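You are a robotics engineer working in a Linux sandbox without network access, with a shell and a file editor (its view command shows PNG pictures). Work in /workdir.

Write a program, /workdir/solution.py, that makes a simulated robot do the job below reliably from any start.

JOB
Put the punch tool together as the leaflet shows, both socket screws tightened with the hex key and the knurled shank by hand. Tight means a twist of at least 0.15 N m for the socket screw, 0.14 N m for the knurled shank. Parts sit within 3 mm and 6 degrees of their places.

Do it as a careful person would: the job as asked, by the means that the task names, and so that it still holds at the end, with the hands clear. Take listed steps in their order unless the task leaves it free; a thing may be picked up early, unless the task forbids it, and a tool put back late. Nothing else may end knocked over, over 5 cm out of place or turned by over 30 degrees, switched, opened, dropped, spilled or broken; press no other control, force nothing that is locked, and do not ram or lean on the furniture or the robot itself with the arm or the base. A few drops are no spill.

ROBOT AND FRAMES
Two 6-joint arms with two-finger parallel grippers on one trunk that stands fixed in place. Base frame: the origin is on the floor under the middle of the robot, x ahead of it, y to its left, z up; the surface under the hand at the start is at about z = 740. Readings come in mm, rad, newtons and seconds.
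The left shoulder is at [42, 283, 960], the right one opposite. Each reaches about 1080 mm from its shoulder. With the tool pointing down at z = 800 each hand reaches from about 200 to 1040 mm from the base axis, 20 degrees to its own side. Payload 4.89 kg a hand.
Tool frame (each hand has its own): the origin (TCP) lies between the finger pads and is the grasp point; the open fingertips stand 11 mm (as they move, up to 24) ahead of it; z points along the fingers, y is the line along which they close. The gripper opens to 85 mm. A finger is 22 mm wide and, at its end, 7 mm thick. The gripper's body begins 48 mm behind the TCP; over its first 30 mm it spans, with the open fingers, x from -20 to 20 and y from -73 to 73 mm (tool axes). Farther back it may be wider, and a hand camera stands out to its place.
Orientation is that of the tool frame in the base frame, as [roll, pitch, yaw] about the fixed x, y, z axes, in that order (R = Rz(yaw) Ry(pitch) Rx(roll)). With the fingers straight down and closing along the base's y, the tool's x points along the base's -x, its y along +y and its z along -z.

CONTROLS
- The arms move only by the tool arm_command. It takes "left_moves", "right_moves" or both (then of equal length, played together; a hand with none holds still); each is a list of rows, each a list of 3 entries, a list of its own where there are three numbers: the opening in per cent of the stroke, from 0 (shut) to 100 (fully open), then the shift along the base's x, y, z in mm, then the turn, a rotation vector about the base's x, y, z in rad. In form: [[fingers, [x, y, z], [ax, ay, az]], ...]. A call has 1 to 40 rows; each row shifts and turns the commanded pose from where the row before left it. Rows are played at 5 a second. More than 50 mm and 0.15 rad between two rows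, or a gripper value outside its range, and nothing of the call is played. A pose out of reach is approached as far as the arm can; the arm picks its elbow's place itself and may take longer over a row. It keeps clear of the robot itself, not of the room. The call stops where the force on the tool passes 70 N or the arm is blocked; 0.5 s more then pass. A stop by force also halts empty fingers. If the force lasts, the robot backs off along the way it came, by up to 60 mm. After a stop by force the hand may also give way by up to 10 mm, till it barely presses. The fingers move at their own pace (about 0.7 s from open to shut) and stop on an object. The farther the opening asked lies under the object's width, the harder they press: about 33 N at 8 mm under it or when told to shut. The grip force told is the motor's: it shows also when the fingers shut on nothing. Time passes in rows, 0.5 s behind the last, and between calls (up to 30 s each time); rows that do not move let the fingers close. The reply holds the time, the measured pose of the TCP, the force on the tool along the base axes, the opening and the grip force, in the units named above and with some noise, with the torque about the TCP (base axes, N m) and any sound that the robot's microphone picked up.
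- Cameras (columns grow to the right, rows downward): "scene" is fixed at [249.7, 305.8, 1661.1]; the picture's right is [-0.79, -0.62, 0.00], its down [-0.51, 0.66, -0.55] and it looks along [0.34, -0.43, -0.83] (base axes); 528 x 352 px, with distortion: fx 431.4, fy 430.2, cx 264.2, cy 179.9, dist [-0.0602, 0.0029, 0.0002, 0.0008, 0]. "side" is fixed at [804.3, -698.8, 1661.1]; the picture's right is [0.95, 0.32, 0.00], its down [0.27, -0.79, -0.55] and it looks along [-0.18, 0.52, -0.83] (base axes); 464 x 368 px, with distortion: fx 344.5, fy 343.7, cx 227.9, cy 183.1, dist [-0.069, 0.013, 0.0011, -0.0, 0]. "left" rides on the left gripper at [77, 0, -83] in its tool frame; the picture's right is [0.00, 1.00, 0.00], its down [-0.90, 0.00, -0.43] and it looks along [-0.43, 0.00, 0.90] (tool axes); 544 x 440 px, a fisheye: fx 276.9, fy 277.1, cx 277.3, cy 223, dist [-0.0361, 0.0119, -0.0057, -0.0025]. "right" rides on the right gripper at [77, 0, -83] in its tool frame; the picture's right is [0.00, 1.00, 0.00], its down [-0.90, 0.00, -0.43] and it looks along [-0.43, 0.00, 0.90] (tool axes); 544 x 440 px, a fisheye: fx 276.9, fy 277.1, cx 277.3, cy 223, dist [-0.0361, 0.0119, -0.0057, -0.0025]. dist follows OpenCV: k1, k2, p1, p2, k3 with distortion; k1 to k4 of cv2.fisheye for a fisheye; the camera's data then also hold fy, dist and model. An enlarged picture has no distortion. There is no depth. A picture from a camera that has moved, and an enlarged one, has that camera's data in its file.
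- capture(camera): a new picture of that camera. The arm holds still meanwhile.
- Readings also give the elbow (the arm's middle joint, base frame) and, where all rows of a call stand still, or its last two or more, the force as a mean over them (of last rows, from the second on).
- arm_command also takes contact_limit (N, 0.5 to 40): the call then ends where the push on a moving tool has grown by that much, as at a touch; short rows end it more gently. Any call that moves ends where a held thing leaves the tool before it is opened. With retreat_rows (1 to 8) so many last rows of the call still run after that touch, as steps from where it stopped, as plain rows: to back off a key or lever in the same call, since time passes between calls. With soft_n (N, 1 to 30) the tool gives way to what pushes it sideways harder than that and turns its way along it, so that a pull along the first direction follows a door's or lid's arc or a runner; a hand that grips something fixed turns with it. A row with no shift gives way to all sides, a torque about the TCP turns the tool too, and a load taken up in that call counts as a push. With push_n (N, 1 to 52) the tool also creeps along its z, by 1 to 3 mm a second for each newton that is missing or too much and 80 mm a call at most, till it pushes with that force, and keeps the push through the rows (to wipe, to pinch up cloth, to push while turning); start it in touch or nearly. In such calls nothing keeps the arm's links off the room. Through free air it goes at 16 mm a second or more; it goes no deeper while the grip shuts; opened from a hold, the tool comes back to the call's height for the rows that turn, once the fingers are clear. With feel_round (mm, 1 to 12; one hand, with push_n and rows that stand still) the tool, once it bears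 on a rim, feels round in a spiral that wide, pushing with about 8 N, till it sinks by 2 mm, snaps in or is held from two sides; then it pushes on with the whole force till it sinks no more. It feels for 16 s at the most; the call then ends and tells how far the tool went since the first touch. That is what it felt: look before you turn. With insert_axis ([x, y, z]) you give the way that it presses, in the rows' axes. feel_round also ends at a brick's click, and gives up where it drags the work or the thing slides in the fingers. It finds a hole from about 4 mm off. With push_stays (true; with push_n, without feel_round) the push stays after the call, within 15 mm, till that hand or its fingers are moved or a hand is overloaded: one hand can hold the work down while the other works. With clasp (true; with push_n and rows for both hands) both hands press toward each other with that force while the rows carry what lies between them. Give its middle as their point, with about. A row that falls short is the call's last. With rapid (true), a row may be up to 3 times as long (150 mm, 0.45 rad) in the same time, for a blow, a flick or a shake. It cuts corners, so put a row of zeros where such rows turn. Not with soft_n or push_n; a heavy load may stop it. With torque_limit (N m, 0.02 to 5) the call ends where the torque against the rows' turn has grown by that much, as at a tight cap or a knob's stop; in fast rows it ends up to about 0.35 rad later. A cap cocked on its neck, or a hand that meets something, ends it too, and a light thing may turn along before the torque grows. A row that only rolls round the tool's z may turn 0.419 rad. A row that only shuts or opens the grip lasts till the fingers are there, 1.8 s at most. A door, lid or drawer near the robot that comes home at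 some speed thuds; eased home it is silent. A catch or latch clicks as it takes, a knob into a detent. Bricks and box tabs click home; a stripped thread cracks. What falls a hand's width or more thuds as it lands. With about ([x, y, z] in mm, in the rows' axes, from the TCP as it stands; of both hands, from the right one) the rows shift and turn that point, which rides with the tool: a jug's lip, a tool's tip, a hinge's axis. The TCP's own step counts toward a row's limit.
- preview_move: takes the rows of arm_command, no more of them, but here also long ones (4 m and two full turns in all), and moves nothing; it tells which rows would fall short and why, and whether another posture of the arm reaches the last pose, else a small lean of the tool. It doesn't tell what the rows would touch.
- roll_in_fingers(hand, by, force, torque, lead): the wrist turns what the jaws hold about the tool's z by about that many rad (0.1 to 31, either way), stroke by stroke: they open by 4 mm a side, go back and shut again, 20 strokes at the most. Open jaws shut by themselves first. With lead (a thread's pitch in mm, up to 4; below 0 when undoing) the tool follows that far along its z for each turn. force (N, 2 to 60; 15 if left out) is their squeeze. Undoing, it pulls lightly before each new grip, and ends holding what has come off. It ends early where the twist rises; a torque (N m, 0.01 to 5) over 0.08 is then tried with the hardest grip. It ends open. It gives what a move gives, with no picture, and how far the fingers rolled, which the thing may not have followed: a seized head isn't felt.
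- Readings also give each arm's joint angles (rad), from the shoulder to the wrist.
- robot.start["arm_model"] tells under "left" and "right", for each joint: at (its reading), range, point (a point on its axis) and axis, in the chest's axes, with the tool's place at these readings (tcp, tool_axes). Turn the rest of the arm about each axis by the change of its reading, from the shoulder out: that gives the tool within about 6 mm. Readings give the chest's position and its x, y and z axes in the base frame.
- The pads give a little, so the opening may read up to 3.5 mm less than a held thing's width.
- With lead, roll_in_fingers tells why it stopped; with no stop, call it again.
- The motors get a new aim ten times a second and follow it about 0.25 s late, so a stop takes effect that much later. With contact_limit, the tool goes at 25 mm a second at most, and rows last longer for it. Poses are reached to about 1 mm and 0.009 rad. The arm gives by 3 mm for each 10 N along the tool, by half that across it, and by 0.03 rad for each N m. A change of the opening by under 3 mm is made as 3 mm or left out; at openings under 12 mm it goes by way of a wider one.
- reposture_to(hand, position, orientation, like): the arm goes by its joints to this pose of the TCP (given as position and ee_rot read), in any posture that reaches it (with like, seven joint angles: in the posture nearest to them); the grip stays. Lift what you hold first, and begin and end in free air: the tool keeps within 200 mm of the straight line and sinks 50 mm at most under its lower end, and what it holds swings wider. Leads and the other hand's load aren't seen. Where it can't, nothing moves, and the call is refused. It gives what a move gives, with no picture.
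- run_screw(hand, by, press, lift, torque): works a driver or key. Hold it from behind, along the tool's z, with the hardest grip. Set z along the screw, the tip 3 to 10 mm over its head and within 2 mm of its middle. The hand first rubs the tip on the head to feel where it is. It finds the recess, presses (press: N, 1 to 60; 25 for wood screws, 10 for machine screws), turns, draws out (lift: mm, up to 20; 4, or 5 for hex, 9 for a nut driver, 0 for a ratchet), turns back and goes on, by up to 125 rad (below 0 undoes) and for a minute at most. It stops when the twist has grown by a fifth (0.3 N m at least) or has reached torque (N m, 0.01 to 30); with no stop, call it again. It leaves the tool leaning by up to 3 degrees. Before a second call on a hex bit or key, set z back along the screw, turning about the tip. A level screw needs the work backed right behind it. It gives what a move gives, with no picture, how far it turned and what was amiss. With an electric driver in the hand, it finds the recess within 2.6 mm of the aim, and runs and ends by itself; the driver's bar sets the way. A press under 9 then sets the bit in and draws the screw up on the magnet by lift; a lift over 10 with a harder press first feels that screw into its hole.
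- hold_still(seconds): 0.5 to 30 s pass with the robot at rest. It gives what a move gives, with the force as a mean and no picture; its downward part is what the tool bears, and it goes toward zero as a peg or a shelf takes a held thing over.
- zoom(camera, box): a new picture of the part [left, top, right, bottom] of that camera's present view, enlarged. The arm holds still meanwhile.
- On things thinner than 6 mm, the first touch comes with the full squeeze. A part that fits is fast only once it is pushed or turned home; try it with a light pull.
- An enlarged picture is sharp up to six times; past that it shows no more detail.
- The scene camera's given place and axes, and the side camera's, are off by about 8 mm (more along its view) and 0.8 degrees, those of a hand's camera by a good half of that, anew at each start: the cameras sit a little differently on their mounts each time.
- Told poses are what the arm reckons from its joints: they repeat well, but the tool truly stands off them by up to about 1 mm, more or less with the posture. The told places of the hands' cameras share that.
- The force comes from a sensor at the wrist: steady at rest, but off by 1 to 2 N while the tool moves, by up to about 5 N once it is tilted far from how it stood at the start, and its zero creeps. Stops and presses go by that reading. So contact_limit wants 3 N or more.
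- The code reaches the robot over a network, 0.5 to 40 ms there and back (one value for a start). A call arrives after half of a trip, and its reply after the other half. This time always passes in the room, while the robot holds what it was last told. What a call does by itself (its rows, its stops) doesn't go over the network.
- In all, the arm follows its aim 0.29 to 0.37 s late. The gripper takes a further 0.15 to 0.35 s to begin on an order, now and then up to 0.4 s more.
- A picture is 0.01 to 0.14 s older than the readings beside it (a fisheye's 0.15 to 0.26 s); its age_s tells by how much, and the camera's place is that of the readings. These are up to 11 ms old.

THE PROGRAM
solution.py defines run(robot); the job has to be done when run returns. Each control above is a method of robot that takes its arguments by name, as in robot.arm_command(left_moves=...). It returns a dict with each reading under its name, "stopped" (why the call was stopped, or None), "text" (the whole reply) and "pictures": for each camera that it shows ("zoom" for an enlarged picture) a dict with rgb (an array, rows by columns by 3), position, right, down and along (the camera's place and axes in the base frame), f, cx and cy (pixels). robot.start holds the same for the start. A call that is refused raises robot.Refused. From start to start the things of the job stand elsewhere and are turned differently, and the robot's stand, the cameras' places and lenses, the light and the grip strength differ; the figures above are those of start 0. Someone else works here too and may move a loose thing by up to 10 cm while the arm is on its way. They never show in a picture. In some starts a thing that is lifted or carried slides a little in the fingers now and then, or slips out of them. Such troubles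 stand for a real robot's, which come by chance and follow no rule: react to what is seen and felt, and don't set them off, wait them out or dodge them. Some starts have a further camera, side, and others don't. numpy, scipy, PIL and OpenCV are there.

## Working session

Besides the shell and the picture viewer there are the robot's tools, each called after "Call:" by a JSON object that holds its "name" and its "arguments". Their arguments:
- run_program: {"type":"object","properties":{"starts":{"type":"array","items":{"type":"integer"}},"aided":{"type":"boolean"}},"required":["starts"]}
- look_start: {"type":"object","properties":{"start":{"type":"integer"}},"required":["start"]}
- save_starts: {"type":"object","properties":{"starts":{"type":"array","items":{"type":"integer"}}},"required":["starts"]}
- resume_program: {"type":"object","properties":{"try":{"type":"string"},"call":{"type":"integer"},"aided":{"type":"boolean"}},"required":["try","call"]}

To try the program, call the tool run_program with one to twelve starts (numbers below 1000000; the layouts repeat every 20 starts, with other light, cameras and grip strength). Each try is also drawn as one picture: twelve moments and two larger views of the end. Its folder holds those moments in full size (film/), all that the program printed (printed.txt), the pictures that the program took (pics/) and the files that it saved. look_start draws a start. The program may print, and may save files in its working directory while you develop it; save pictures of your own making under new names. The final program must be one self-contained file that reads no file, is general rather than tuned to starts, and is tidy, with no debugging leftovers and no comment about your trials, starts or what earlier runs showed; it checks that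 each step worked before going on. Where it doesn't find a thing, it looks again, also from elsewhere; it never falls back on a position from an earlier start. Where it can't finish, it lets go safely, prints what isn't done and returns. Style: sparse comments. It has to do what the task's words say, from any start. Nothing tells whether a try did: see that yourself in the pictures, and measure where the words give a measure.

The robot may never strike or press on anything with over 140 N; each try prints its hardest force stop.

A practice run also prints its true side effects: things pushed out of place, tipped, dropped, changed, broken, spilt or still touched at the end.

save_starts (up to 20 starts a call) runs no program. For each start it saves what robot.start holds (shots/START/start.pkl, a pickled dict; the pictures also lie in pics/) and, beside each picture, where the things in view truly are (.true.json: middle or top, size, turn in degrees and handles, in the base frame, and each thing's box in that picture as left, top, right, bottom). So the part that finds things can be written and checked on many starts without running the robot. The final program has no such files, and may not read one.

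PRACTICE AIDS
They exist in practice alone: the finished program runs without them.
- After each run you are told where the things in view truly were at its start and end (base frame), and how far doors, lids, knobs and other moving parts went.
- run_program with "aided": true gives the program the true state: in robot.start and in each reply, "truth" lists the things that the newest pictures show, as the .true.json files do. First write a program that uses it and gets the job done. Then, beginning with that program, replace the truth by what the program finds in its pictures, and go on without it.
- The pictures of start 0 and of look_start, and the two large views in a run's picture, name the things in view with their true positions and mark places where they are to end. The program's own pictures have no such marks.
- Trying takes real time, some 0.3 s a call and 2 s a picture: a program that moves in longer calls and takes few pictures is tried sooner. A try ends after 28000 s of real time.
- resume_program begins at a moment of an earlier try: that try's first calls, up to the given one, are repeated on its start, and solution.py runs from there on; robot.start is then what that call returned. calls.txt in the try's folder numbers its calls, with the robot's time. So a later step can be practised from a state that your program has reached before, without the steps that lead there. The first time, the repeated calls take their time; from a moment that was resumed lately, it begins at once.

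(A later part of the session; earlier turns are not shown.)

Call:
{"name": "run_program", "arguments": {"starts": [101,103,104,105,107,109,110,111,115,117,118,119]}}

```text
start 101: the program ran to its end; ended at 1753 s after 850 calls; force stops 0; side effects: none; picture: runs/024_start101/film.png
truly, at the start (base frame, mm): stripper plate middle [462.0, 169.0, 749.0], turned 39.0 degrees; punch bar middle [707.0, -332.0, 766.0], turned -89.0 degrees; head plate middle [762.0, -330.0, 769.0], turned -90.0 degrees; guide pillar middle [715.0, 290.0, 809.0], turned -90.0 degrees; dowel pin middle [665.0, 290.0, 773.0], turned -90.0 degrees; die button middle [629.0, -358.0, 752.0], turned 168.0 degrees; die spring middle [513.0, -3.0, 760.0], turned 127.0 degrees; guide bush middle [727.0, -484.0, 752.0], turned -55.0 degrees; round punch middle [779.0, 180.0, 765.0], turned 102.0 degrees; guide pillar middle [715.0, 240.0, 809.0], turned -90.0 degrees; dowel pin middle [665.0, 240.0, 773.0], turned -90.0 degrees; die button middle [750.0, -133.0, 752.0], turned -142.0 degrees; die spring middle [575.0, -215.0, 760.0], turned -53.0 degrees; guide bush middle [476.0, -264.0, 752.0], turned 63.0 degrees; round punch middle [733.0, 23.0, 765.0], turned 10.0 degrees; socket screw middle [665.0, 190.0, 771.0], turned -90.0 degrees
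truly, at the end (base frame, mm): stripper plate middle [613.0, -50.0, 777.0], turned -90.0 degrees; punch bar middle [601.0, -51.0, 820.0], turned 89.0 degrees; head plate middle [601.0, -51.0, 843.0], turned -91.0 degrees; guide pillar middle [600.0, -132.0, 800.0], turned 177.0 degrees; dowel pin middle [628.0, -2.0, 773.0], turned -140.0 degrees; die button middle [601.0, -98.0, 766.0], turned -162.0 degrees; die spring middle [601.0, 32.0, 789.0], turned 97.0 degrees; guide bush middle [603.0, 31.0, 821.0], turned -23.0 degrees; round punch middle [601.0, -2.0, 808.0], turned 56.0 degrees; guide pillar middle [602.0, 32.0, 800.0], turned -124.0 degrees; dowel pin middle [629.0, -98.0, 773.0], turned -119.0 degrees; die button middle [601.0, -2.0, 766.0], turned -113.0 degrees; die spring middle [600.0, -132.0, 788.0], turned -47.0 degrees; guide bush middle [600.0, -132.0, 821.0], turned 98.0 degrees; round punch middle [600.0, -98.0, 809.0], turned -37.0 degrees; socket screw middle [628.0, -68.0, 777.0], turned -146.0 degrees
Trying again: the die button slipped out of the fingers.
Trying again: the round punch slipped out of the fingers.
Trying again: the knurled shank slipped out of the fingers.
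The punch tool is put together.

start 103: the program ran to its end; ended at 1473 s after 704 calls; force stops 0; side effects: none; picture: runs/024_start103/film.png
truly, at the start (base frame, mm): stripper plate middle [485.0, -54.0, 749.0], turned 118.0 degrees; punch bar middle [702.0, -381.0, 766.0], turned -87.0 degrees; head plate middle [762.0, -380.0, 769.0], turned -90.0 degrees; guide pillar middle [715.0, 240.0, 809.0], turned -90.0 degrees; dowel pin middle [665.0, 240.0, 773.0], turned -90.0 degrees; die button middle [507.0, -399.0, 752.0], turned -174.0 degrees; die spring middle [441.0, -321.0, 760.0], turned -25.0 degrees; guide bush middle [416.0, -432.0, 752.0], turned 86.0 degrees; round punch middle [750.0, 158.0, 765.0], turned -117.0 degrees; guide pillar middle [715.0, 190.0, 809.0], turned -90.0 degrees; dowel pin middle [665.0, 190.0, 773.0], turned -90.0 degrees; die button middle [419.0, -206.0, 752.0], turned -101.0 degrees; die spring middle [751.0, -138.0, 760.0], turned 77.0 degrees; guide bush middle [595.0, -510.0, 752.0], turned 140.0 degrees; round punch middle [732.0, 24.0, 765.0], turned -170.0 degrees; socket screw middle [717.0, 91.0, 772.0], turned -138.0 degrees
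truly, at the end (base frame, mm): stripper plate middle [613.0, -100.0, 777.0], turned -90.0 degrees; punch bar middle [600.0, -100.0, 820.0], turned 90.0 degrees; head plate middle [600.0, -101.0, 843.0], turned 91.0 degrees; guide pillar middle [600.0, -18.0, 800.0], turned -124.0 degrees; dowel pin middle [628.0, -148.0, 773.0], turned -121.0 degrees; die button middle [600.0, -52.0, 766.0], turned -142.0 degrees; die spring middle [600.0, -182.0, 789.0], turned 8.0 degrees; guide bush middle [600.0, -183.0, 821.0], turned 114.0 degrees; round punch middle [600.0, -52.0, 809.0], turned -171.0 degrees; guide pillar middle [600.0, -182.0, 800.0], turned 167.0 degrees; dowel pin middle [628.0, -52.0, 773.0], turned -119.0 degrees; die button middle [601.0, -148.0, 766.0], turned -73.0 degrees; die spring middle [599.0, -18.0, 788.0], turned 107.0 degrees; guide bush middle [600.0, -18.0, 821.0], turned 168.0 degrees; round punch middle [600.0, -148.0, 808.0], turned 146.0 degrees; socket screw middle [628.0, -82.0, 777.0], turned 64.0 degrees
The punch tool is put together.

start 104: the program ran to its end; ended at 1466 s after 715 calls; force stops 0; side effects: none; picture: runs/024_start104/film.png
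truly, at the start (base frame, mm): stripper plate middle [449.0, 129.0, 749.0], turned -83.0 degrees; punch bar middle [648.0, -280.0, 766.0], turned -90.0 degrees; head plate middle [712.0, -280.0, 769.0], turned -90.0 degrees; guide pillar middle [665.0, 340.0, 809.0], turned -90.0 degrees; dowel pin middle [615.0, 340.0, 773.0], turned -90.0 degrees; die button middle [750.0, 88.0, 752.0], turned 140.0 degrees; die spring middle [739.0, -39.0, 760.0], turned -138.0 degrees; guide bush middle [390.0, -304.0, 752.0], turned -163.0 degrees; round punch middle [774.0, 225.0, 765.0], turned 125.0 degrees; guide pillar middle [665.0, 290.0, 809.0], turned -90.0 degrees; dowel pin middle [615.0, 290.0, 773.0], turned -90.0 degrees; die button middle [381.0, 23.0, 752.0], turned -28.0 degrees; die spring middle [564.0, -313.0, 760.0], turned -130.0 degrees; guide bush middle [680.0, -105.0, 752.0], turned 150.0 degrees; round punch middle [764.0, 130.0, 765.0], turned 42.0 degrees; socket screw middle [744.0, 211.0, 745.0], turned -2.0 degrees
truly, at the end (base frame, mm): stripper plate middle [563.0, 0.0, 777.0], turned -90.0 degrees; punch bar middle [550.0, 0.0, 819.0], turned -90.0 degrees; head plate middle [550.0, -2.0, 842.0], turned -90.0 degrees; guide pillar middle [550.0, 81.0, 800.0], turned -119.0 degrees; die button middle [551.0, 48.0, 766.0], turned 68.0 degrees; die spring middle [550.0, 82.0, 788.0], turned -108.0 degrees; guide bush middle [549.0, 81.0, 821.0], turned -134.0 degrees; round punch middle [550.0, 48.0, 808.0], turned 97.0 degrees; guide pillar middle [550.0, -83.0, 800.0], turned 165.0 degrees; dowel pin middle [578.0, -48.0, 773.0], turned -122.0 degrees; die button middle [550.0, -48.0, 766.0], turned 9.0 degrees; die spring middle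 [550.0, -82.0, 788.0], turned -100.0 degrees; guide bush middle [550.0, -83.0, 821.0], turned 180.0 degrees; round punch middle [550.0, -48.0, 808.0], turned -3.0 degrees; socket screw middle [578.0, 18.0, 777.0], turned 113.0 degrees; socket screw middle [578.0, -18.0, 777.0], turned 156.0 degrees
Trying again: there is no room to take the knurled shank.
Trying again: there is no room to take the knurled shank.
Trying again: there is no room to take the knurled shank.
Trying again: there is no room to take the knurled shank.
Trying again: there is no room to take the knurled shank.
Trying again: there is no room to take the knurled shank.
Trying again: there is no room to take the knurled shank.
Trying again: there is no room to take the knurled shank.
Trying again: there is no room to take the knurled shank.
Stopped: the knurled shank does not sit in its place. Not done: knurled shank.

start 105: the program ran to its end; ended at 1448 s after 685 calls; force stops 0; side effects: none; picture: runs/024_start105/film.png
truly, at the start (base frame, mm): stripper plate middle [303.0, 5.0, 749.0], turned -127.0 degrees; punch bar middle [648.0, -430.0, 766.0], turned -90.0 degrees; head plate middle [712.0, -430.0, 769.0], turned -90.0 degrees; guide pillar middle [665.0, 190.0, 809.0], turned -90.0 degrees; dowel pin middle [615.0, 190.0, 773.0], turned -90.0 degrees; die button middle [643.0, -133.0, 752.0], turned 94.0 degrees; die spring middle [483.0, 3.0, 760.0], turned 115.0 degrees; guide bush middle [334.0, -208.0, 752.0], turned -161.0 degrees; round punch middle [706.0, 56.0, 765.0], turned -80.0 degrees; guide pillar middle [665.0, 140.0, 809.0], turned -90.0 degrees; dowel pin middle [615.0, 140.0, 773.0], turned -90.0 degrees; die button middle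 [715.0, -215.0, 752.0], turned -168.0 degrees; die spring middle [401.0, -159.0, 760.0], turned 173.0 degrees; guide bush middle [492.0, -374.0, 752.0], turned -87.0 degrees; round punch middle [702.0, 26.0, 765.0], turned -105.0 degrees; socket screw middle [615.0, 90.0, 771.0], turned -90.0 degrees
truly, at the end (base frame, mm): stripper plate middle [564.0, -150.0, 777.0], turned -90.0 degrees; punch bar middle [551.0, -151.0, 820.0], turned 89.0 degrees; head plate middle [551.0, -151.0, 843.0], turned 90.0 degrees; guide pillar middle [550.0, -232.0, 800.0], turned -178.0 degrees; die button middle [551.0, -198.0, 766.0], turned 124.0 degrees; die spring middle [550.0, -233.0, 788.0], turned 83.0 degrees; guide bush middle [550.0, -233.0, 821.0], turned -133.0 degrees; round punch middle [551.0, -198.0, 809.0], turned -170.0 degrees; guide pillar middle [551.0, -68.0, 800.0], turned -124.0 degrees; dowel pin middle [579.0, -198.0, 773.0], turned -122.0 degrees; die button middle [551.0, -102.0, 766.0], turned -135.0 degrees; die spring middle [551.0, -68.0, 788.0], turned -156.0 degrees; guide bush middle [552.0, -69.0, 821.0], turned -57.0 degrees; round punch middle [552.0, -102.0, 808.0], turned -148.0 degrees; socket screw middle [579.0, -168.0, 777.0], turned -151.0 degrees; socket screw middle [579.0, -132.0, 777.0], turned 119.0 degrees
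The punch tool is put together.

start 107: the program ran to its end; ended at 1643 s after 754 calls; force stops 0; side effects: none; picture: runs/024_start107/film.png
truly, at the start (base frame, mm): stripper plate middle [458.0, 190.0, 749.0], turned 162.0 degrees; punch bar middle [708.0, -333.0, 766.0], turned -89.0 degrees; head plate middle [762.0, -330.0, 769.0], turned -90.0 degrees; guide pillar middle [715.0, 290.0, 809.0], turned -90.0 degrees; dowel pin middle [665.0, 290.0, 773.0], turned -90.0 degrees; die button middle [435.0, -244.0, 752.0], turned 62.0 degrees; die spring middle [786.0, -128.0, 760.0], turned 32.0 degrees; guide bush middle [908.0, -326.0, 752.0], turned 8.0 degrees; round punch middle [788.0, 208.0, 765.0], turned 161.0 degrees; guide pillar middle [715.0, 240.0, 809.0], turned -90.0 degrees; dowel pin middle [665.0, 240.0, 773.0], turned -90.0 degrees; die button middle [693.0, -461.0, 752.0], turned 157.0 degrees; die spring middle [739.0, -469.0, 760.0], turned 52.0 degrees; guide bush middle [507.0, -398.0, 752.0], turned -2.0 degrees; round punch middle [809.0, 170.0, 765.0], turned 67.0 degrees; socket screw middle [623.0, 212.0, 745.0], turned 177.0 degrees
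truly, at the end (base frame, mm): stripper plate middle [613.0, -50.0, 777.0], turned -90.0 degrees; punch bar middle [600.0, -50.0, 819.0], turned 89.0 degrees; head plate middle [600.0, -50.0, 842.0], turned -91.0 degrees; guide pillar middle [601.0, 32.0, 800.0], turned -122.0 degrees; dowel pin middle [628.0, -2.0, 773.0], turned -120.0 degrees; die button middle [600.0, -98.0, 766.0], turned 98.0 degrees; die spring middle [599.0, -132.0, 788.0], turned 51.0 degrees; guide bush middle [602.0, 32.0, 821.0], turned -17.0 degrees; round punch middle [599.0, -98.0, 808.0], turned 119.0 degrees; guide pillar middle [598.0, -132.0, 800.0], turned 169.0 degrees; dowel pin middle [628.0, -98.0, 773.0], turned -121.0 degrees; die button middle [601.0, -3.0, 766.0], turned 156.0 degrees; die spring middle [601.0, 31.0, 788.0], turned 80.0 degrees; guide bush middle [598.0, -132.0, 821.0], turned 27.0 degrees; round punch middle [601.0, -2.0, 808.0], turned 148.0 degrees; socket screw middle [628.0, -68.0, 777.0], turned 122.0 degrees
Trying again: the guide bush slipped out of the fingers.
Trying again: the round punch slipped out of the fingers.
Trying again: the round punch slipped out of the fingers.
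The punch tool is put together.

start 109: the program ran to its end; ended at 2284 s after 1136 calls; force stops 0; side effects: none; picture: runs/024_start109/film.png
truly, at the start (base frame, mm): stripper plate middle [446.0, 93.0, 749.0], turned -164.0 degrees; punch bar middle [698.0, -380.0, 766.0], turned -90.0 degrees; head plate middle [752.0, -382.0, 769.0], turned -86.0 degrees; guide pillar middle [715.0, 240.0, 809.0], turned -90.0 degrees; dowel pin middle [665.0, 240.0, 773.0], turned -90.0 degrees; die button middle [745.0, -153.0, 752.0], turned 127.0 degrees; die spring middle [563.0, -335.0, 760.0], turned 144.0 degrees; guide bush middle [534.0, -264.0, 752.0], turned -158.0 degrees; round punch middle [756.0, 161.0, 765.0], turned 114.0 degrees; guide pillar middle [715.0, 190.0, 809.0], turned -90.0 degrees; dowel pin middle [665.0, 190.0, 773.0], turned -90.0 degrees; die button middle [774.0, -34.0, 752.0], turned -95.0 degrees; die spring middle [818.0, -178.0, 760.0], turned 134.0 degrees; guide bush middle [483.0, -482.0, 752.0], turned 16.0 degrees; round punch middle [795.0, 8.0, 765.0], turned 143.0 degrees; socket screw middle [665.0, 140.0, 771.0], turned -90.0 degrees
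truly, at the end (base frame, mm): stripper plate middle [613.0, -100.0, 777.0], turned -90.0 degrees; punch bar middle [599.0, -99.0, 819.0], turned 90.0 degrees; head plate middle [599.0, -98.0, 834.0], turned 90.0 degrees; guide pillar middle [600.0, -18.0, 800.0], turned -123.0 degrees; die button middle [600.0, -148.0, 766.0], turned 129.0 degrees; die spring middle [600.0, -182.0, 788.0], turned 178.0 degrees; guide bush middle [599.0, -17.0, 821.0], turned -127.0 degrees; round punch middle [599.0, -51.0, 808.0], turned 75.0 degrees; guide pillar middle [600.0, -182.0, 800.0], turned 169.0 degrees; die button middle [600.0, -52.0, 766.0], turned 173.0 degrees; die spring middle [599.0, -18.0, 788.0], turned 165.0 degrees; guide bush middle [600.0, -181.0, 821.0], turned 46.0 degrees; round punch middle [600.0, -147.0, 808.0], turned 97.0 degrees; knurled shank middle [391.0, -373.0, 753.0], turned -156.0 degrees; hex key middle [570.0, 291.0, 824.0], turned 0.0 degrees; die shoe middle [608.0, -100.0, 754.0], turned -90.0 degrees
Trying again: the socket screw slipped out of the fingers.
Trying again: the guide pillar slipped out of the fingers.
Trying again: the head plate slipped out of the fingers.
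Trying again: the head plate slipped out of the fingers.
Stopped: no head plate could be found and taken. Not done: head plate, knurled shank.

start 110: the program ran to its end; ended at 1678 s after 793 calls; force stops 0; side effects: none; picture: runs/024_start110/film.png
truly, at the start (base frame, mm): stripper plate middle [665.0, 360.0, 749.0], turned 133.0 degrees; punch bar middle [648.0, -380.0, 766.0], turned -90.0 degrees; head plate middle [712.0, -380.0, 769.0], turned -90.0 degrees; guide pillar middle [665.0, 240.0, 809.0], turned -90.0 degrees; dowel pin middle [615.0, 240.0, 773.0], turned -90.0 degrees; die button middle [663.0, -155.0, 752.0], turned -58.0 degrees; die spring middle [759.0, -166.0, 760.0], turned -47.0 degrees; guide bush middle [532.0, -311.0, 752.0], turned 107.0 degrees; round punch middle [702.0, 136.0, 765.0], turned 92.0 degrees; guide pillar middle [665.0, 190.0, 809.0], turned -90.0 degrees; dowel pin middle [615.0, 190.0, 773.0], turned -90.0 degrees; die button middle [576.0, -246.0, 752.0], turned 29.0 degrees; die spring middle [644.0, -76.0, 760.0], turned 80.0 degrees; guide bush middle [680.0, -217.0, 752.0], turned 56.0 degrees; round punch middle [716.0, -11.0, 765.0], turned 131.0 degrees; socket screw middle [615.0, 140.0, 771.0], turned -90.0 degrees
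truly, at the end (base frame, mm): stripper plate middle [563.0, -101.0, 777.0], turned -90.0 degrees; punch bar middle [550.0, -100.0, 819.0], turned -91.0 degrees; head plate middle [551.0, -100.0, 842.0], turned -90.0 degrees; guide pillar middle [551.0, -19.0, 800.0], turned -124.0 degrees; dowel pin middle [579.0, -53.0, 773.0], turned -120.0 degrees; die button middle [551.0, -53.0, 766.0], turned -31.0 degrees; die spring middle [550.0, -183.0, 788.0], turned -18.0 degrees; guide bush middle [549.0, -183.0, 821.0], turned 135.0 degrees; round punch middle [550.0, -148.0, 808.0], turned 48.0 degrees; guide pillar middle [550.0, -183.0, 800.0], turned 168.0 degrees; dowel pin middle [578.0, -149.0, 773.0], turned -122.0 degrees; die button middle [551.0, -148.0, 766.0], turned 55.0 degrees; die spring middle [551.0, -19.0, 788.0], turned 109.0 degrees; guide bush middle [552.0, -19.0, 821.0], turned 86.0 degrees; round punch middle [551.0, -52.0, 808.0], turned 107.0 degrees; socket screw middle [579.0, -119.0, 777.0], turned -134.0 degrees
Trying again: the round punch slipped out of the fingers.
The punch tool is put together.

start 111: the program ran to its end; ended at 1820 s after 833 calls; force stops 0; side effects: none; picture: runs/024_start111/film.png
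truly, at the start (base frame, mm): stripper plate middle [523.0, 243.0, 749.0], turned -136.0 degrees; punch bar middle [716.0, -330.0, 766.0], turned -90.0 degrees; head plate middle [762.0, -330.0, 769.0], turned -90.0 degrees; guide pillar middle [715.0, 290.0, 809.0], turned -90.0 degrees; dowel pin middle [665.0, 290.0, 773.0], turned -90.0 degrees; die button middle [733.0, -12.0, 752.0], turned -119.0 degrees; die spring middle [789.0, -19.0, 760.0], turned 147.0 degrees; guide bush middle [740.0, -82.0, 752.0], turned -175.0 degrees; round punch middle [754.0, 240.0, 765.0], turned 107.0 degrees; guide pillar middle [715.0, 240.0, 809.0], turned -90.0 degrees; dowel pin middle [665.0, 240.0, 773.0], turned -90.0 degrees; die button middle [538.0, -335.0, 752.0], turned -173.0 degrees; die spring middle [799.0, -174.0, 760.0], turned 21.0 degrees; guide bush middle [609.0, -350.0, 752.0], turned 154.0 degrees; round punch middle [775.0, 197.0, 765.0], turned 171.0 degrees; socket screw middle [611.0, 247.0, 745.0], turned 178.0 degrees
truly, at the end (base frame, mm): stripper plate middle [613.0, -50.0, 777.0], turned -89.0 degrees; punch bar middle [600.0, -52.0, 819.0], turned 90.0 degrees; head plate middle [600.0, -52.0, 843.0], turned 90.0 degrees; guide pillar middle [600.0, 31.0, 800.0], turned -124.0 degrees; dowel pin middle [628.0, -2.0, 773.0], turned -119.0 degrees; die button middle [600.0, -3.0, 766.0], turned -145.0 degrees; die spring middle [599.0, 31.0, 789.0], turned 116.0 degrees; guide bush middle [600.0, 30.0, 821.0], turned -82.0 degrees; round punch middle [600.0, -3.0, 809.0], turned 57.0 degrees; guide pillar middle [600.0, -133.0, 800.0], turned 168.0 degrees; die button middle [600.0, -99.0, 766.0], turned -145.0 degrees; die spring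 middle [600.0, -133.0, 788.0], turned 52.0 degrees; guide bush middle [599.0, -133.0, 821.0], turned -177.0 degrees; round punch middle [600.0, -99.0, 808.0], turned 124.0 degrees; socket screw middle [628.0, -68.0, 777.0], turned 59.0 degrees; socket screw middle [628.0, -32.0, 777.0], turned -121.0 degrees
Trying again: the socket screw slipped out of the fingers.
Trying again: the guide bush slipped out of the fingers.
Trying again: the round punch slipped out of the fingers.
The punch tool is put together.

start 115: the program ran to its end; ended at 1563 s after 710 calls; force stops 0; side effects: none; picture: runs/024_start115/film.png
truly, at the start (base frame, mm): stripper plate middle [332.0, -80.0, 749.0], turned -21.0 degrees; punch bar middle [648.0, -430.0, 766.0], turned -90.0 degrees; head plate middle [712.0, -430.0, 769.0], turned -90.0 degrees; guide pillar middle [665.0, 190.0, 809.0], turned -90.0 degrees; dowel pin middle [615.0, 190.0, 773.0], turned -90.0 degrees; die button middle [506.0, -449.0, 752.0], turned -117.0 degrees; die spring middle [667.0, -125.0, 760.0], turned 177.0 degrees; guide bush middle [877.0, -390.0, 752.0], turned -42.0 degrees; round punch middle [741.0, 68.0, 765.0], turned -91.0 degrees; guide pillar middle [665.0, 140.0, 809.0], turned -90.0 degrees; dowel pin middle [615.0, 140.0, 773.0], turned -90.0 degrees; die button middle [705.0, -210.0, 752.0], turned -64.0 degrees; die spring middle [528.0, -500.0, 760.0], turned -78.0 degrees; guide bush middle [416.0, -561.0, 752.0], turned 103.0 degrees; round punch middle [698.0, -41.0, 765.0], turned -143.0 degrees; socket screw middle [615.0, 90.0, 771.0], turned -90.0 degrees
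truly, at the end (base frame, mm): stripper plate middle [563.0, -150.0, 777.0], turned -90.0 degrees; punch bar middle [550.0, -150.0, 819.0], turned 88.0 degrees; head plate middle [550.0, -150.0, 842.0], turned 88.0 degrees; guide pillar middle [548.0, -232.0, 800.0], turned 166.0 degrees; dowel pin middle [578.0, -102.0, 773.0], turned -122.0 degrees; die button middle [550.0, -198.0, 766.0], turned -38.0 degrees; die spring middle [551.0, -68.0, 788.0], turned -155.0 degrees; guide bush middle [552.0, -68.0, 821.0], turned -89.0 degrees; round punch middle [551.0, -102.0, 808.0], turned -138.0 degrees; guide pillar middle [552.0, -68.0, 800.0], turned -124.0 degrees; dowel pin middle [578.0, -198.0, 773.0], turned -121.0 degrees; die button middle [550.0, -102.0, 766.0], turned -38.0 degrees; die spring middle [549.0, -232.0, 788.0], turned -47.0 degrees; guide bush middle [548.0, -232.0, 821.0], turned 130.0 degrees; round punch middle [549.0, -198.0, 808.0], turned -176.0 degrees; socket screw middle [578.0, -168.0, 777.0], turned -135.0 degrees
The punch tool is put together.

start 117: the program ran to its end; ended at 1719 s after 804 calls; force stops 0; side effects: none; picture: runs/024_start117/film.png
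truly, at the start (base frame, mm): stripper plate middle [417.0, 11.0, 749.0], turned 67.0 degrees; punch bar middle [657.0, -379.0, 766.0], turned -86.0 degrees; head plate middle [712.0, -380.0, 769.0], turned -90.0 degrees; guide pillar middle [665.0, 240.0, 809.0], turned -90.0 degrees; dowel pin middle [615.0, 240.0, 773.0], turned -90.0 degrees; die button middle [466.0, -521.0, 752.0], turned 0.0 degrees; die spring middle [644.0, -223.0, 760.0], turned 147.0 degrees; guide bush middle [472.0, -380.0, 752.0], turned -136.0 degrees; round punch middle [734.0, 184.0, 765.0], turned 2.0 degrees; guide pillar middle [665.0, 190.0, 809.0], turned -90.0 degrees; dowel pin middle [615.0, 190.0, 773.0], turned -90.0 degrees; die button middle [394.0, -101.0, 752.0], turned -72.0 degrees; die spring middle [641.0, -46.0, 760.0], turned 133.0 degrees; guide bush middle [457.0, -126.0, 752.0], turned -47.0 degrees; round punch middle [695.0, 68.0, 765.0], turned -137.0 degrees; socket screw middle [584.0, 141.0, 745.0], turned -4.0 degrees
truly, at the end (base frame, mm): stripper plate middle [563.0, -100.0, 777.0], turned -90.0 degrees; punch bar middle [550.0, -100.0, 819.0], turned 89.0 degrees; head plate middle [550.0, -100.0, 842.0], turned -91.0 degrees; guide pillar middle [550.0, -18.0, 800.0], turned -121.0 degrees; dowel pin middle [578.0, -148.0, 774.0], turned -120.0 degrees; die button middle [551.0, -149.0, 766.0], turned 31.0 degrees; die spring middle [549.0, -182.0, 788.0], turned 161.0 degrees; guide bush middle [551.0, -18.0, 821.0], turned -107.0 degrees; round punch middle [550.0, -147.0, 808.0], turned -34.0 degrees; guide pillar middle [549.0, -182.0, 800.0], turned 172.0 degrees; dowel pin middle [578.0, -52.0, 773.0], turned -120.0 degrees; die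 button middle [550.0, -52.0, 766.0], turned -37.0 degrees; die spring middle [550.0, -18.0, 788.0], turned 83.0 degrees; guide bush middle [549.0, -182.0, 821.0], turned -17.0 degrees; round punch middle [551.0, -52.0, 808.0], turned 165.0 degrees; socket screw middle [578.0, -82.0, 777.0], turned -146.0 degrees
The punch tool is put together.

start 118: the program ran to its end; ended at 1163 s after 560 calls; force stops 0; side effects: none; picture: runs/024_start118/film.png
truly, at the start (base frame, mm): stripper plate middle [458.0, -185.0, 749.0], turned -83.0 degrees; punch bar middle [648.0, -430.0, 766.0], turned -90.0 degrees; head plate middle [701.0, -427.0, 769.0], turned -89.0 degrees; guide pillar middle [665.0, 190.0, 809.0], turned -90.0 degrees; dowel pin middle [615.0, 190.0, 773.0], turned -90.0 degrees; die button middle [361.0, -139.0, 752.0], turned -16.0 degrees; die spring middle [320.0, -360.0, 760.0], turned 134.0 degrees; guide bush middle [577.0, -369.0, 752.0], turned -121.0 degrees; round punch middle [704.0, -1.0, 765.0], turned 129.0 degrees; guide pillar middle [665.0, 140.0, 809.0], turned -90.0 degrees; dowel pin middle [615.0, 140.0, 773.0], turned -90.0 degrees; die button middle [517.0, -477.0, 752.0], turned 116.0 degrees; die spring middle [746.0, -143.0, 760.0], turned -163.0 degrees; guide bush middle [550.0, -302.0, 752.0], turned -114.0 degrees; round punch middle [718.0, -35.0, 765.0], turned -118.0 degrees; socket screw middle [615.0, 90.0, 771.0], turned -90.0 degrees
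truly, at the end (base frame, mm): stripper plate middle [563.0, -149.0, 777.0], turned -90.0 degrees; punch bar middle [648.0, -430.0, 766.0], turned -90.0 degrees; head plate middle [701.0, -427.0, 769.0], turned -89.0 degrees; guide pillar middle [550.0, -68.0, 800.0], turned -120.0 degrees; die button middle [550.0, -102.0, 766.0], turned 6.0 degrees; die spring middle [316.0, -361.0, 760.0], turned 134.0 degrees; guide bush middle [577.0, -369.0, 752.0], turned -121.0 degrees; round punch middle [704.0, -1.0, 765.0], turned 129.0 degrees; guide pillar middle [550.0, -232.0, 800.0], turned 163.0 degrees; dowel pin middle [578.0, -102.0, 773.0], turned -121.0 degrees; die button middle [551.0, -198.0, 766.0], turned 143.0 degrees; die spring middle [551.0, -231.0, 788.0], turned -127.0 degrees; guide bush middle [550.0, -302.0, 752.0], turned -114.0 degrees; round punch middle [718.0, -35.0, 765.0], turned -118.0 degrees; socket screw middle [578.0, -168.0, 777.0], turned -148.0 degrees; socket screw middle [578.0, -132.0, 777.0], turned 116.0 degrees
Trying again: there is no room to take the die spring.
Trying again: there is no room to take the die spring.
Trying again: there is no room to take the die spring.
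Trying again: there is no room to take the die spring.
Trying again: there is no room to take the die spring.
Trying again: there is no room to take the die spring.
Trying again: there is no room to take the die spring.
Trying again: there is no room to take the die spring.
Trying again: there is no room to take the die spring.
Stopped: the die spring does not sit in its place. Not done: die spring, guide bush, guide bush, punch bar, round punch, round punch, head plate, knurled shank.

start 119: the program ran to its end; ended at 1982 s after 954 calls; force stops 0; side effects: none; picture: runs/024_start119/film.png
truly, at the start (base frame, mm): stripper plate middle [480.0, 41.0, 749.0], turned 115.0 degrees; punch bar middle [698.0, -330.0, 766.0], turned -90.0 degrees; head plate middle [762.0, -330.0, 769.0], turned -90.0 degrees; guide pillar middle [715.0, 290.0, 809.0], turned -90.0 degrees; dowel pin middle [665.0, 290.0, 773.0], turned -90.0 degrees; die button middle [697.0, -34.0, 752.0], turned 141.0 degrees; die spring middle [602.0, 139.0, 760.0], turned -8.0 degrees; guide bush middle [696.0, -476.0, 752.0], turned 161.0 degrees; round punch middle [784.0, 174.0, 765.0], turned -47.0 degrees; guide pillar middle [715.0, 240.0, 809.0], turned -90.0 degrees; dowel pin middle [665.0, 240.0, 773.0], turned -90.0 degrees; die button middle [622.0, -254.0, 752.0], turned 130.0 degrees; die spring middle [579.0, -347.0, 760.0], turned 117.0 degrees; guide bush middle [770.0, -128.0, 752.0], turned -83.0 degrees; round punch middle [697.0, 66.0, 746.0], turned 16.0 degrees; socket screw middle [632.0, 198.0, 745.0], turned 165.0 degrees
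truly, at the end (base frame, mm): stripper plate middle [613.0, -50.0, 777.0], turned -89.0 degrees; punch bar middle [600.0, -51.0, 819.0], turned 91.0 degrees; head plate middle [600.0, -51.0, 842.0], turned 91.0 degrees; guide pillar middle [600.0, -133.0, 800.0], turned 169.0 degrees; die button middle [600.0, -2.0, 766.0], turned 170.0 degrees; die spring middle [600.0, 32.0, 788.0], turned -68.0 degrees; guide bush middle [600.0, -133.0, 821.0], turned -167.0 degrees; round punch middle [601.0, -99.0, 808.0], turned -92.0 degrees; guide pillar middle [599.0, 31.0, 800.0], turned -125.0 degrees; die button middle [601.0, -98.0, 766.0], turned 158.0 degrees; die spring middle [600.0, -133.0, 788.0], turned 142.0 degrees; guide bush middle [599.0, 31.0, 821.0], turned -53.0 degrees; round punch middle [600.0, -3.0, 808.0], turned 34.0 degrees; socket screw middle [628.0, -32.0, 777.0], turned 152.0 degrees; socket screw middle [628.0, -68.0, 777.0], turned -178.0 degrees; knurled shank middle [600.0, -51.0, 859.0], turned -134.0 degrees
The punch tool is put together.
```

```bash
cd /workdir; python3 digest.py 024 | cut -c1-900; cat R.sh
```

```text
start101 exam0.46pillar pick0.47pillar gauge0.39key | #150 button stopped in row 5 (right hand): the held thing left the tool; the commanded pose is now the; #150 button >recover the die button slipped out of the fingers; #152 button fell_intoFalse; #152 button look_again0; #237 screw drag; #242 screw look_again0; #404 key 11str; #493 key 8str; #686 punch stopped in row 5 (left hand): the held thing left the tool; the commanded pose is now the ; #686 punch >recover the round punch slipped out of the fingers; #688 punch fell_intoFalse; #688 punch look_again0; #782 shank stopped in row 5 (right hand): the held thing left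 the tool; the commanded pose is now the; #782 shank >recover the knurled shank slipped out of the fingers; #784 shank fell_intoFalse; #784 shank look_again0; #805 shank set_down; t1752 FINAL shank [ -6.6 0.1 102.3] 0.44 knurl 36/17 cpu 173
start103 exam0.46shank pick0.44shank gauge0.45shank | #229 screw set_down; #333 key 9str; #413 key 8str; t1473 FINAL shank [ -8.2 -0.4 101.9] 0.48 knurl 51/11 cpu 131
start104 exam0.31shank pick0.41screw gauge0.39key | #305 key 8str; #358 key 8str; #604 shank exam0.23; #604 shank look_again0; #612 shank missing ['knurled shank']; #636 shank missing ['knurled shank']; #636 shank look_again1; #673 shank drag; #673 shank >recover there is no room to take the knurled shank; #677 shank drag; #677 shank >recover there is no room to take the knurled shank; #681 shank drag; #681 shank >recover there is no room to take the knurled shank; #685 shank drag; #685 shank >recover there is no room to take the knurled shank; #689 shank drag; #689 shank >recover there is no room to take the knurled shank; #693 shank drag; #693 shank >recover there is no room to take the knurled shank; #697 shank drag; #697 shank >recover there is no room to take the knurled shank; #701 shank drag; #701 shank >recover there is no room to take the knurled shank; #705 shank drag; #705 sha
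start105 exam0.42shank pick0.41shank gauge0.38stripper | #193 stripper stopped in row 3 (left hand): it sank and bears again, or is held from two sides; the comm; #193 stripper TEXT the left tool went since the first touch: [-0.7, 2.6, -23.0]; #238 screw set_down; #333 key 8str; #386 key 8str; #640 shank set_down; t1448 FINAL shank [ -7. 0.1 102. ] 0.50 knurl 64/10 cpu 126
start107 exam0.36screw pick0.44screw gauge0.43stripper | #206 screw set_down; #328 key 8str; #385 key 8str; #511 bush stopped in row 5 (right hand): the held thing left the tool; the commanded pose is now the; #511 bush >recover the guide bush slipped out of the fingers; #513 bush fell_intoFalse; #513 bush look_again0; #605 punch stopped in row 7 (left hand): the held thing left the tool; the commanded pose is now the ; #605 punch TEXT heard: thud; #605 punch >recover the round punch slipped out of the fingers; #607 punch fell_intoFalse; #607 punch look_again0; #628 punch stopped in row 5 (left hand): the held thing left the tool; the commanded pose is now the ; #628 punch TEXT heard: thud; #628 punch >recover the round punch slipped out of the fingers; #630 punch fell_intoFalse; #630 punch look_again0; #709 shank set_down; t1642 FINAL shank [ -8.1 0.1 101.6] 0.46 knurl 31/6 cpu 156
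start109 exam0.51pillar pick0.42screw gauge0.38pin | #78 pin lower2:13.20>7.50; #129 button nopick s0.06; #129 button look_again0; #242 screw stopped in row 5 (left hand): the held thing left the tool; the commanded pose is now the ; #242 screw >recover the socket screw slipped out of the fingers; #244 screw fell_intoFalse; #244 screw look_again0; #264 screw nopick s0.55; #264 screw look_again0; #394 key 8str; #486 key 9str; #537 pillar stopped in row 5 (left hand): the held thing left the tool; the commanded pose is now the ; #537 pillar >recover the guide pillar slipped out of the fingers; #539 pillar fell_intoFalse; #539 pillar look_again0; #744 head stopped in row 9 (right hand): the held thing left the tool; the commanded pose is now the; #744 head TEXT heard: thud; #744 head >recover the head plate slipped out of the fingers; #746 head fell_intoFalse; #746 head look_again0; #767 he
start110 exam0.45shank pick0.5screw gauge0.44pin | #238 screw slid4.8/0.054/s0.47; #325 key 9str; #456 key 11str; #641 punch stopped in row 4 (left hand): the held thing left the tool; the commanded pose is now the ; #641 punch >recover the round punch slipped out of the fingers; #643 punch fell_intoFalse; #643 punch look_again0; #699 punch press3.91; #717 punch lower2:13.91>0.92; t1678 FINAL shank [ -7.1 0.3 101.2] 0.48 knurl 67/9 cpu 156
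start111 exam0.37screw pick0.45screw gauge0.38stripper | #198 stripper stopped in row 3 (left hand): it sank and bears again, or is held from two sides; the comm; #198 stripper TEXT the left tool went since the first touch: [1.6, 1.2, -15.6]; #220 screw set_down; #237 screw stopped in row 4 (left hand): the held thing left the tool; the commanded pose is now the ; #237 screw >recover the socket screw slipped out of the fingers; #239 screw fell_intoFalse; #239 screw look_again0; #275 screw drag; #281 screw look_again0; #381 key 8str; #440 key 9str; #569 bush stopped in row 5 (right hand): the held thing left the tool; the commanded pose is now the; #569 bush TEXT heard: thud; #569 bush >recover the guide bush slipped out of the fingers; #571 bush fell_intoFalse; #571 bush look_again0; #614 bar slid7.2/0.017/s0.46; #677 punch stopped in row 5 (left hand): the held thing left the tool; the 
start115 exam0.45shank pick0.44screw gauge0.39pin | #237 screw nopick s0.55; #237 screw look_again0; #258 screw set_down; #360 key 9str; #420 key 9str; t1563 FINAL shank [ -7.6 0.9 101.3] 0.48 knurl 53/8 cpu 136
start117 exam0.42shank pick0.45screw gauge0.41pin | #172 button lower2:12.11>9.08; #220 screw set_down; #256 screw drag; #261 screw look_again0; #418 key 11str; #472 key 8str; #681 punch TEXT the left tool went since the first touch: [0.3, 1.6, -4.0]; #758 shank set_down; t1719 FINAL shank [ -7.9 0.6 101.2] 0.49 knurl 78/11 cpu 154
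start118 exam0.5pillar pick0.44screw gauge0.45pin | #316 key 9str; #414 key 10str; #498 spring drag; #503 spring TEXT right hand out of reach, approached as far as the arm can: row 10 (row 10: ; #504 spring look_again0; #518 spring drag; #518 spring >recover there is no room to take the die spring; #522 spring drag; #522 spring >recover there is no room to take the die spring; #526 spring drag; #526 spring >recover there is no room to take the die spring; #530 spring drag; #530 spring >recover there is no room to take the die spring; #534 spring drag; #534 spring >recover there is no room to take the die spring; #538 spring drag; #538 spring >recover there is no room to take the die spring; #542 spring drag; #542 spring >recover there is no room to take the die spring; #546 spring drag; #546 spring >recover there is no room to take the die spring; #550 spring drag; #550 spring >recover t
start119 exam0.38screw pick0.42screw gauge0.43pin | #196 stripper stopped in row 3 (left hand): it sank and bears again, or is held from two sides; the comm; #196 stripper TEXT the left tool went since the first touch: [0.5, -0.6, -12.4]; #204 screw drag; #209 screw look_again0; #229 screw set_down; #268 screw set_down; #365 key 8str; #418 key 8str; #628 punch set_down; #660 punch press3.83; #675 punch slid6.3/0.072/s0.59; #680 punch lower2:26.11>0.48; #719 shank exam0.2; #719 shank look_again0; #727 shank missing ['knurled shank']; #751 shank missing ['knurled shank']; #751 shank look_again1; #783 shank missing ['knurled shank']; #783 shank look_again2; #815 shank missing ['knurled shank', 'hex key']; #815 shank look_again3; #847 shank missing ['knurled shank']; #847 shank look_again4; #879 shank missing ['knurled shank']; #879 shank look_again5; #911 shank missing ['hex key']; t1981 FI
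# R.sh run from to [width]
awk -v a=$2 -v b=$3 '{n=substr($2,2)+0} n>=a && n<=b' runs/$1/log.txt | grep -v -e 'stops so far' -e anchor | sed "s/  */ /g; s/\[ /[/g; s/ \]/]/g; s/^ *[0-9]* //; s/ arm_//; s/'//g; s/contact_limit: /cl/; s/push_n: /p/; s/stopped in row/st/; s/([a-z]* hand)//" | awk '!s[$0]++' | cut -c1-${4:-140}
```

```bash
cd /workdir && grep -n "plan_grasp\|>drag\|!drag\|examine" runs/024_start104/log.txt | tail -32 | head -10 | cut -c1-220; echo; grep -n "plan_grasp\|>drag\|!drag\|examine" runs/024_start118/log.txt | tail -44 | head -12 | cut -c1-220; echo; grep -n "head plate" runs/024_start109/log.txt | cut -c1-200 | head -60
```

```text
909:1395 #681 examine <knurled shank [580.9 109.1 774.4] z[-0.007 -0.966  0.257]> 0.33
910:1395 #681 plan_grasp left <knurled shank [580.9 109.1 774.4] z[-0.007 -0.966  0.257]> = None
911:1395 #681 >drag left <knurled shank [580.9 109.1 774.4] z[-0.007 -0.966  0.257]>
912:1395 #681 !drag there is no room to take the knurled shank
919:1403 #685 examine <knurled shank [582.2 108.9 773.3] z[-0.013 -0.973  0.232]> 0.32
920:1403 #685 plan_grasp left <knurled shank [582.2 108.9 773.3] z[-0.013 -0.973  0.232]> = None
921:1403 #685 >drag left <knurled shank [582.2 108.9 773.3] z[-0.013 -0.973  0.232]>
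922:1403 #685 !drag there is no room to take the knurled shank
929:1410 #689 examine <knurled shank [582.3 109.2 773.3] z[-0.016 -0.975  0.221]> 0.32
930:1410 #689 plan_grasp left <knurled shank [582.3 109.2 773.3] z[-0.016 -0.975  0.221]> = None

676: 990 #478 plan_grasp right <die spring [ 744.1 -142.7  740.3] z[0.    0.002 1.   ]> = ([ 744.1 -142.6  788. ] z[-0.    -0.002 -1.   ], 25, 14)
703:1026 #498 examine <die spring [ 318.4 -359.2  740.1] z[0.    0.002 1.   ]> 0.74
704:1026 #498 plan_grasp right <die spring [ 318.4 -359.2  740.1] z[0.    0.002 1.   ]> = None
705:1026 #498 >drag right <die spring [ 318.4 -359.2  740.1] z[0.    0.002 1.   ]>
726:1068 #518 examine <die spring [ 314.3 -360.7  740. ] z[0.001 0.002 1.   ]> 0.72
727:1068 #518 plan_grasp right <die spring [ 314.3 -360.7  740. ] z[0.001 0.002 1.   ]> = None
728:1068 #518 >drag right <die spring [ 314.3 -360.7  740. ] z[0.001 0.002 1.   ]>
729:1068 #518 !drag there is no room to take the die spring
735:1077 #522 examine <die spring [ 314.2 -360.6  740.2] z[0.    0.002 1.   ]> 0.73
736:1077 #522 plan_grasp right <die spring [ 314.2 -360.6  740.2] z[0.    0.002 1.   ]> = None
737:1077 #522 >drag right <die spring [ 314.2 -360.6  740.2] z[0.    0.002 1.   ]>
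738:1077 #522 !drag there is no room to take the die spring

1013:1485 #729 >fit <head plate [ 600.4 -101.7  833. ] z[0. 0. 1.]> 22
1019:1498 #736    search head plate 2 d [0.  0.5 0.5] a 0.006 s 0.61
1020:1498 #736 examine <head plate [ 752.6 -383.3  760.4] z[-0.007  0.     1.   ]> 0.61
1021:1498 #736 plan_grasp right <head plate [ 752.6 -383.3  760.4] z[-0.007  0.     1.   ]> = ([ 752.4 -383.3  779.8] z[ 0.007 -0.    -1.   ], 30, 14)
1026:1508 #741    search head plate 1 d [-0.1  0.8 -0. ] a 0.007 s 0.64
1029:1512 #743 pick right <head plate [ 752.6 -383.3  760.4] z[-0.007  0.     1.   ]> [ 752.4 -383.3  779.8] z[ 0.007 -0.    -1.   ] 30 14 = True
1032:1514 #744 !insert the head plate slipped out of the fingers
1033:1514 #744 >recover the head plate slipped out of the fingers
1037:1520 #746 fell_into right <head plate [ 600.4 -101.7  833. ] z[0. 0. 1.]> 22 = False
1048:1546 #759    search head plate 2 d [ 0.  -0.1  2.7] a 0.003 s 0.60
1049:1546 #759 examine <head plate [ 733.6 -353.   763.6] z[-0.     0.004  1.   ]> 0.60
1050:1546 #759 plan_grasp right <head plate [ 733.6 -353.   763.6] z[-0.     0.004  1.   ]> = ([ 733.6 -352.9  782.9] z[ 0.    -0.004 -1.   ], 30, 14)
1055:1554 #764    search head plate 1 d [-0.3  0.2 -0. ] a 0.007 s 0.45
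1058:1558 #766 pick right <head plate [ 733.6 -353.   763.6] z[-0.     0.004  1.   ]> [ 733.6 -352.9  782.9] z[ 0.    -0.004 -1.   ] 30 14 = True
1061:1560 #767 !insert the head plate slipped out of the fingers
1062:1560 #767 >recover the head plate slipped out of the fingers
1066:1565 #769 fell_into right <head plate [ 600.4 -101.7  833. ] z[0. 0. 1.]> 22 = False
1077:1592 #782    search head plate 2 d [0.1 0.5 2.6] a 0.008 s 0.59
1078:1592 #782 examine <head plate [ 727.8 -359.8  763.5] z[ 0.004 -0.006  1.   ]> 0.59
1079:1592 #782 plan_grasp right <head plate [ 727.8 -359.8  763.5] z[ 0.004 -0.006  1.   ]> = ([ 727.9 -359.9  782.8] z[-0.004  0.006 -1.   ], 30, 14)
1084:1601 #787    search head plate 1 d [-0.3 -0.3 -0. ] a 0.008 s 0.46
1087:1605 #789 pick right <head plate [ 727.8 -359.8  763.5] z[ 0.004 -0.006  1.   ]> [ 727.9 -359.9  782.8] z[-0.004  0.006 -1.   ] 30 14 = True
1091:1610 #792    search head plate 2 d [-1.1  0.1  1.9] a 0.007 s 0.45
1092:1610 #792 gauge <head plate [ 0.1  1.1 18. ] z[-0.003 -0.006 -1.   ]>
1112:1652 #808 press right <head plate [ 600.4 -101.7  833. ] z[0. 0. 1.]> 5.23 = -4.86
1120:1673 #818 spotted missing ['head plate']
1133:1710 #842 spotted missing ['head plate']
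1152:1764 #874 spotted missing ['head plate']
1171:1821 #906 spotted <knurled shank [ 408.  -368.3  752.5] z[-0.929 -0.37   0.032]> missing ['head plate']
1190:1883 #938 spotted <knurled shank [ 407.8 -370.8  750. ] z[-0.945 -0.319  0.07 ]> missing ['head plate']
1209:1946 #970 spotted <knurled shank [ 406.4 -367.3  752.7] z[-0.915 -0.399  0.049]> missing ['head plate']
1228:2009 #1002 spotted <knurled shank [ 408.  -368.4  752.4] z[-0.933 -0.36   0.027]> missing ['head plate']
1247:2071 #1034 spotted <knurled shank [ 407.3 -368.6  750. ] z[-0.942 -0.335  0.017]> missing ['head plate']
1266:2135 #1066 spotted <knurled shank [ 406.6 -367.7  752.5] z[-0.919 -0.389  0.069]> missing ['head plate']
1285:2197 #1098 spotted <knurled shank [ 407.9 -368.6  752. ] z[-0.929 -0.369  0.031]> missing ['head plate']
1304:2261 #1130 spotted <knurled shank [ 407.4 -367.9  753.2] z[-0.913 -0.402  0.061]> missing ['head plate']
```

```bash
cd /workdir && sh R.sh 024_start109 789 812 170; ls runs/024_start109/o07[89]* runs/024_start109/o08*; sh R.sh 024_start104 596 674 200 | grep -v ' \. ' ; ls runs/024_start104/o06*; grep -n spotted runs/024_start104/log.txt | head -3 | cut -c1-300
```

```text
#789 . r 5 [727.3 -359.9 807.8] F [0.4 -0.6 -4.1] Tz 0.00 op 30.0 q0.4 
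#789 pick right <head plate [727.8 -359.8 763.5] z[0.004 -0.006 1.]> [727.9 -359.9 782.8] z[-0.004 0.006 -1.] 30 14 = True
#790 . r 23 [599.4 -102.4 886.9] F [0.9 -1. -3.9] Tz 0.02 op 30.0 q-1.3 
#792 search head plate 2 d [-1.1 0.1 1.9] a 0.007 s 0.45
#792 gauge <head plate [0.1 1.1 18.] z[-0.003 -0.006 -1.]>
#793 . r 4 [601.6 -102.2 875.9] F [0.3 -0.6 -3.5] Tz 0.02 op 30.0 q-1.3 
#794 . r 7 {cl4} [601.6 -101.8 856.4] F [0.7 -0.4 -2.1] Tz 0.01 op 30.0 q-1.3 st 7 : the force on the tool changed by as much as was asked; the commanded pose now l
#795 . r 2 {cl8} [601.6 -101.8 856.4] F [0.6 -0.6 -2.4] Tz 0.02 op 30.0 q-1.3 st 2 : the force on the tool changed by as much as was asked; the commanded pose now l
#796 . r 6 {p8} [601.4 -101.9 856.4] F [0.9 0.5 6.] Tz 0.00 op 30.0 q-1.3 
#797 . r 6 {p14} [601.4 -102. 856.4] F [0.1 -0.1 10.] Tz 0.00 op 30.0 q-1.3 
#798 . r 6 {p16} [601.4 -101.9 856.4] F [1.2 -1.6 12.2] Tz 0.00 op 30.0 q-1.3 
#799 . r 3 {p8, feel_round: 3} [600.5 -99.1 856.2] F [0.3 -6.7 4.1] Tz -0.06 op 30.0 q-1.2 
#799 TEXT the right tool went since the first touch: [-0.6, 2.7, -0.1]
#800 . r 1 [600.6 -99.1 856.2] F [1. -4.4 -2.4] Tz -0.05 op 30.0 q-1.2 
#800 lower right [600.6 -99.1 856.2] z[0.006 -0.004 -1.] 0.00 = 5.23
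#801 . r 1 [600.6 -97.5 856.2] F [1.1 -1.1 -0.5] Tz -0.01 op 40.4 q-1.3 
#802 . r 4 [600.4 -98.1 886.] F [1. -0.8 -0.7] Tz -0.02 op 40.4 q-1.3 
#802 insert right [600.4 -101.7 833.] z[0. 0. 1.] 22 = 5.23
#803 . r 1 [600.2 -98.1 891.2] F [0.3 -0.8 -1.1] Tz -0.01 op 40.4 q-1.3 
#804 . r 1 [600.2 -98.1 891.2] F [0.7 -0.8 -0.9] Tz -0.01 op 0.0 q-1.3 
#805 . r 18 [600.8 -101.8 888.7] F [0.5 -1.3 -0.3] Tz 0.01 op 0.0 q0.3 
#807 . r 5 {cl5} [600.5 -101.8 871.1] F [0.8 -1.1 0.] Tz 0.03 op 0.0 q0.3 
#808 . r 2 [600.6 -101.6 883.] F [1.2 -0.7 -0.6] Tz 0.00 op 0.0 q0.3 
#808 press right <head plate [600.4 -101.7 833.] z[0. 0. 1.]> 5.23 = -4.86
#808 >look_again 0
#809 . r 1 [600.5 -101.7 890.9] F [0.8 -0.8 -1.] Tz 0.00 op 0.0 q0.3 
#810 . r 1 [600.4 -101.5 891.] F [0.5 -1. -0.7] Tz 0.00 op 85.2 q0.3 
#811 . r 22 [584.7 -127. 900.6] F [1.4 -0.2 -0.6] Tz 0.02 op 85.2 q2.4 
runs/024_start109/o0782_exam_head_plate.jpg
runs/024_start109/o0792_gauge_head_plate.jpg
#598 press right <head plate [550.8 -1.1 833.] z[0. 0. 1.]> 1.89 = -0.59
#598 fit = None
#598 >fit <knurled shank [550.8 -1.1 845.] z[0. 0. 1.]> 7
#604 search knurled shank 2 d [3.1 6.2 -1.7] a 0.076 s 0.23
#604 search knurled shank 2 d [6. 2. -0.6] a 0.089 s 0.24
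#604 examine <knurled shank [569.3 -369.4 737.] z[-0.066 -0.106 0.992]> 0.23
#604 >look_again 0
#612 spotted missing [knurled shank]
#636 spotted missing [knurled shank]
#636 look_again = None
#636 >look_again 1
#668 spotted <knurled shank [578.9 71.5 788.] z[0.049 0.966 -0.253]> missing []
#668 look_again = None
#673 search knurled shank 2 d [-0.9 2.3 -1.9] a 0.067 s 0.31
#673 search knurled shank 2 d [0.1 2.6 -3.6] a 0.043 s 0.33
#673 examine <knurled shank [580.8 109.2 775.2] z[-0.007 -0.969 0.247]> 0.33
#673 plan_grasp left <knurled shank [580.8 109.2 775.2] z[-0.007 -0.969 0.247]> = None
#673 >drag left <knurled shank [580.8 109.2 775.2] z[-0.007 -0.969 0.247]>
#673 !drag there is no room to take the knurled shank
#673 >recover there is no room to take the knurled shank
#673 recover = None
runs/024_start104/o0604_exam_knurled_shank.jpg
runs/024_start104/o0673_exam_knurled_shank.jpg
runs/024_start104/o0677_exam_knurled_shank.jpg
runs/024_start104/o0681_exam_knurled_shank.jpg
runs/024_start104/o0685_exam_knurled_shank.jpg
runs/024_start104/o0689_exam_knurled_shank.jpg
runs/024_start104/o0693_exam_knurled_shank.jpg
runs/024_start104/o0697_exam_knurled_shank.jpg
39:  85 #46 spotted <socket screw [640.4 117.3 742.7] z[ 0.161 -0.976  0.146]> <socket screw [751.4 225.1 743.6] z[-0.433 -0.895  0.107]> missing []
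850:1250 #612 spotted missing ['knurled shank']
863:1292 #636 spotted missing ['knurled shank']ls: cannot access 'runs/024_start109/o08*': No such file or directory
```

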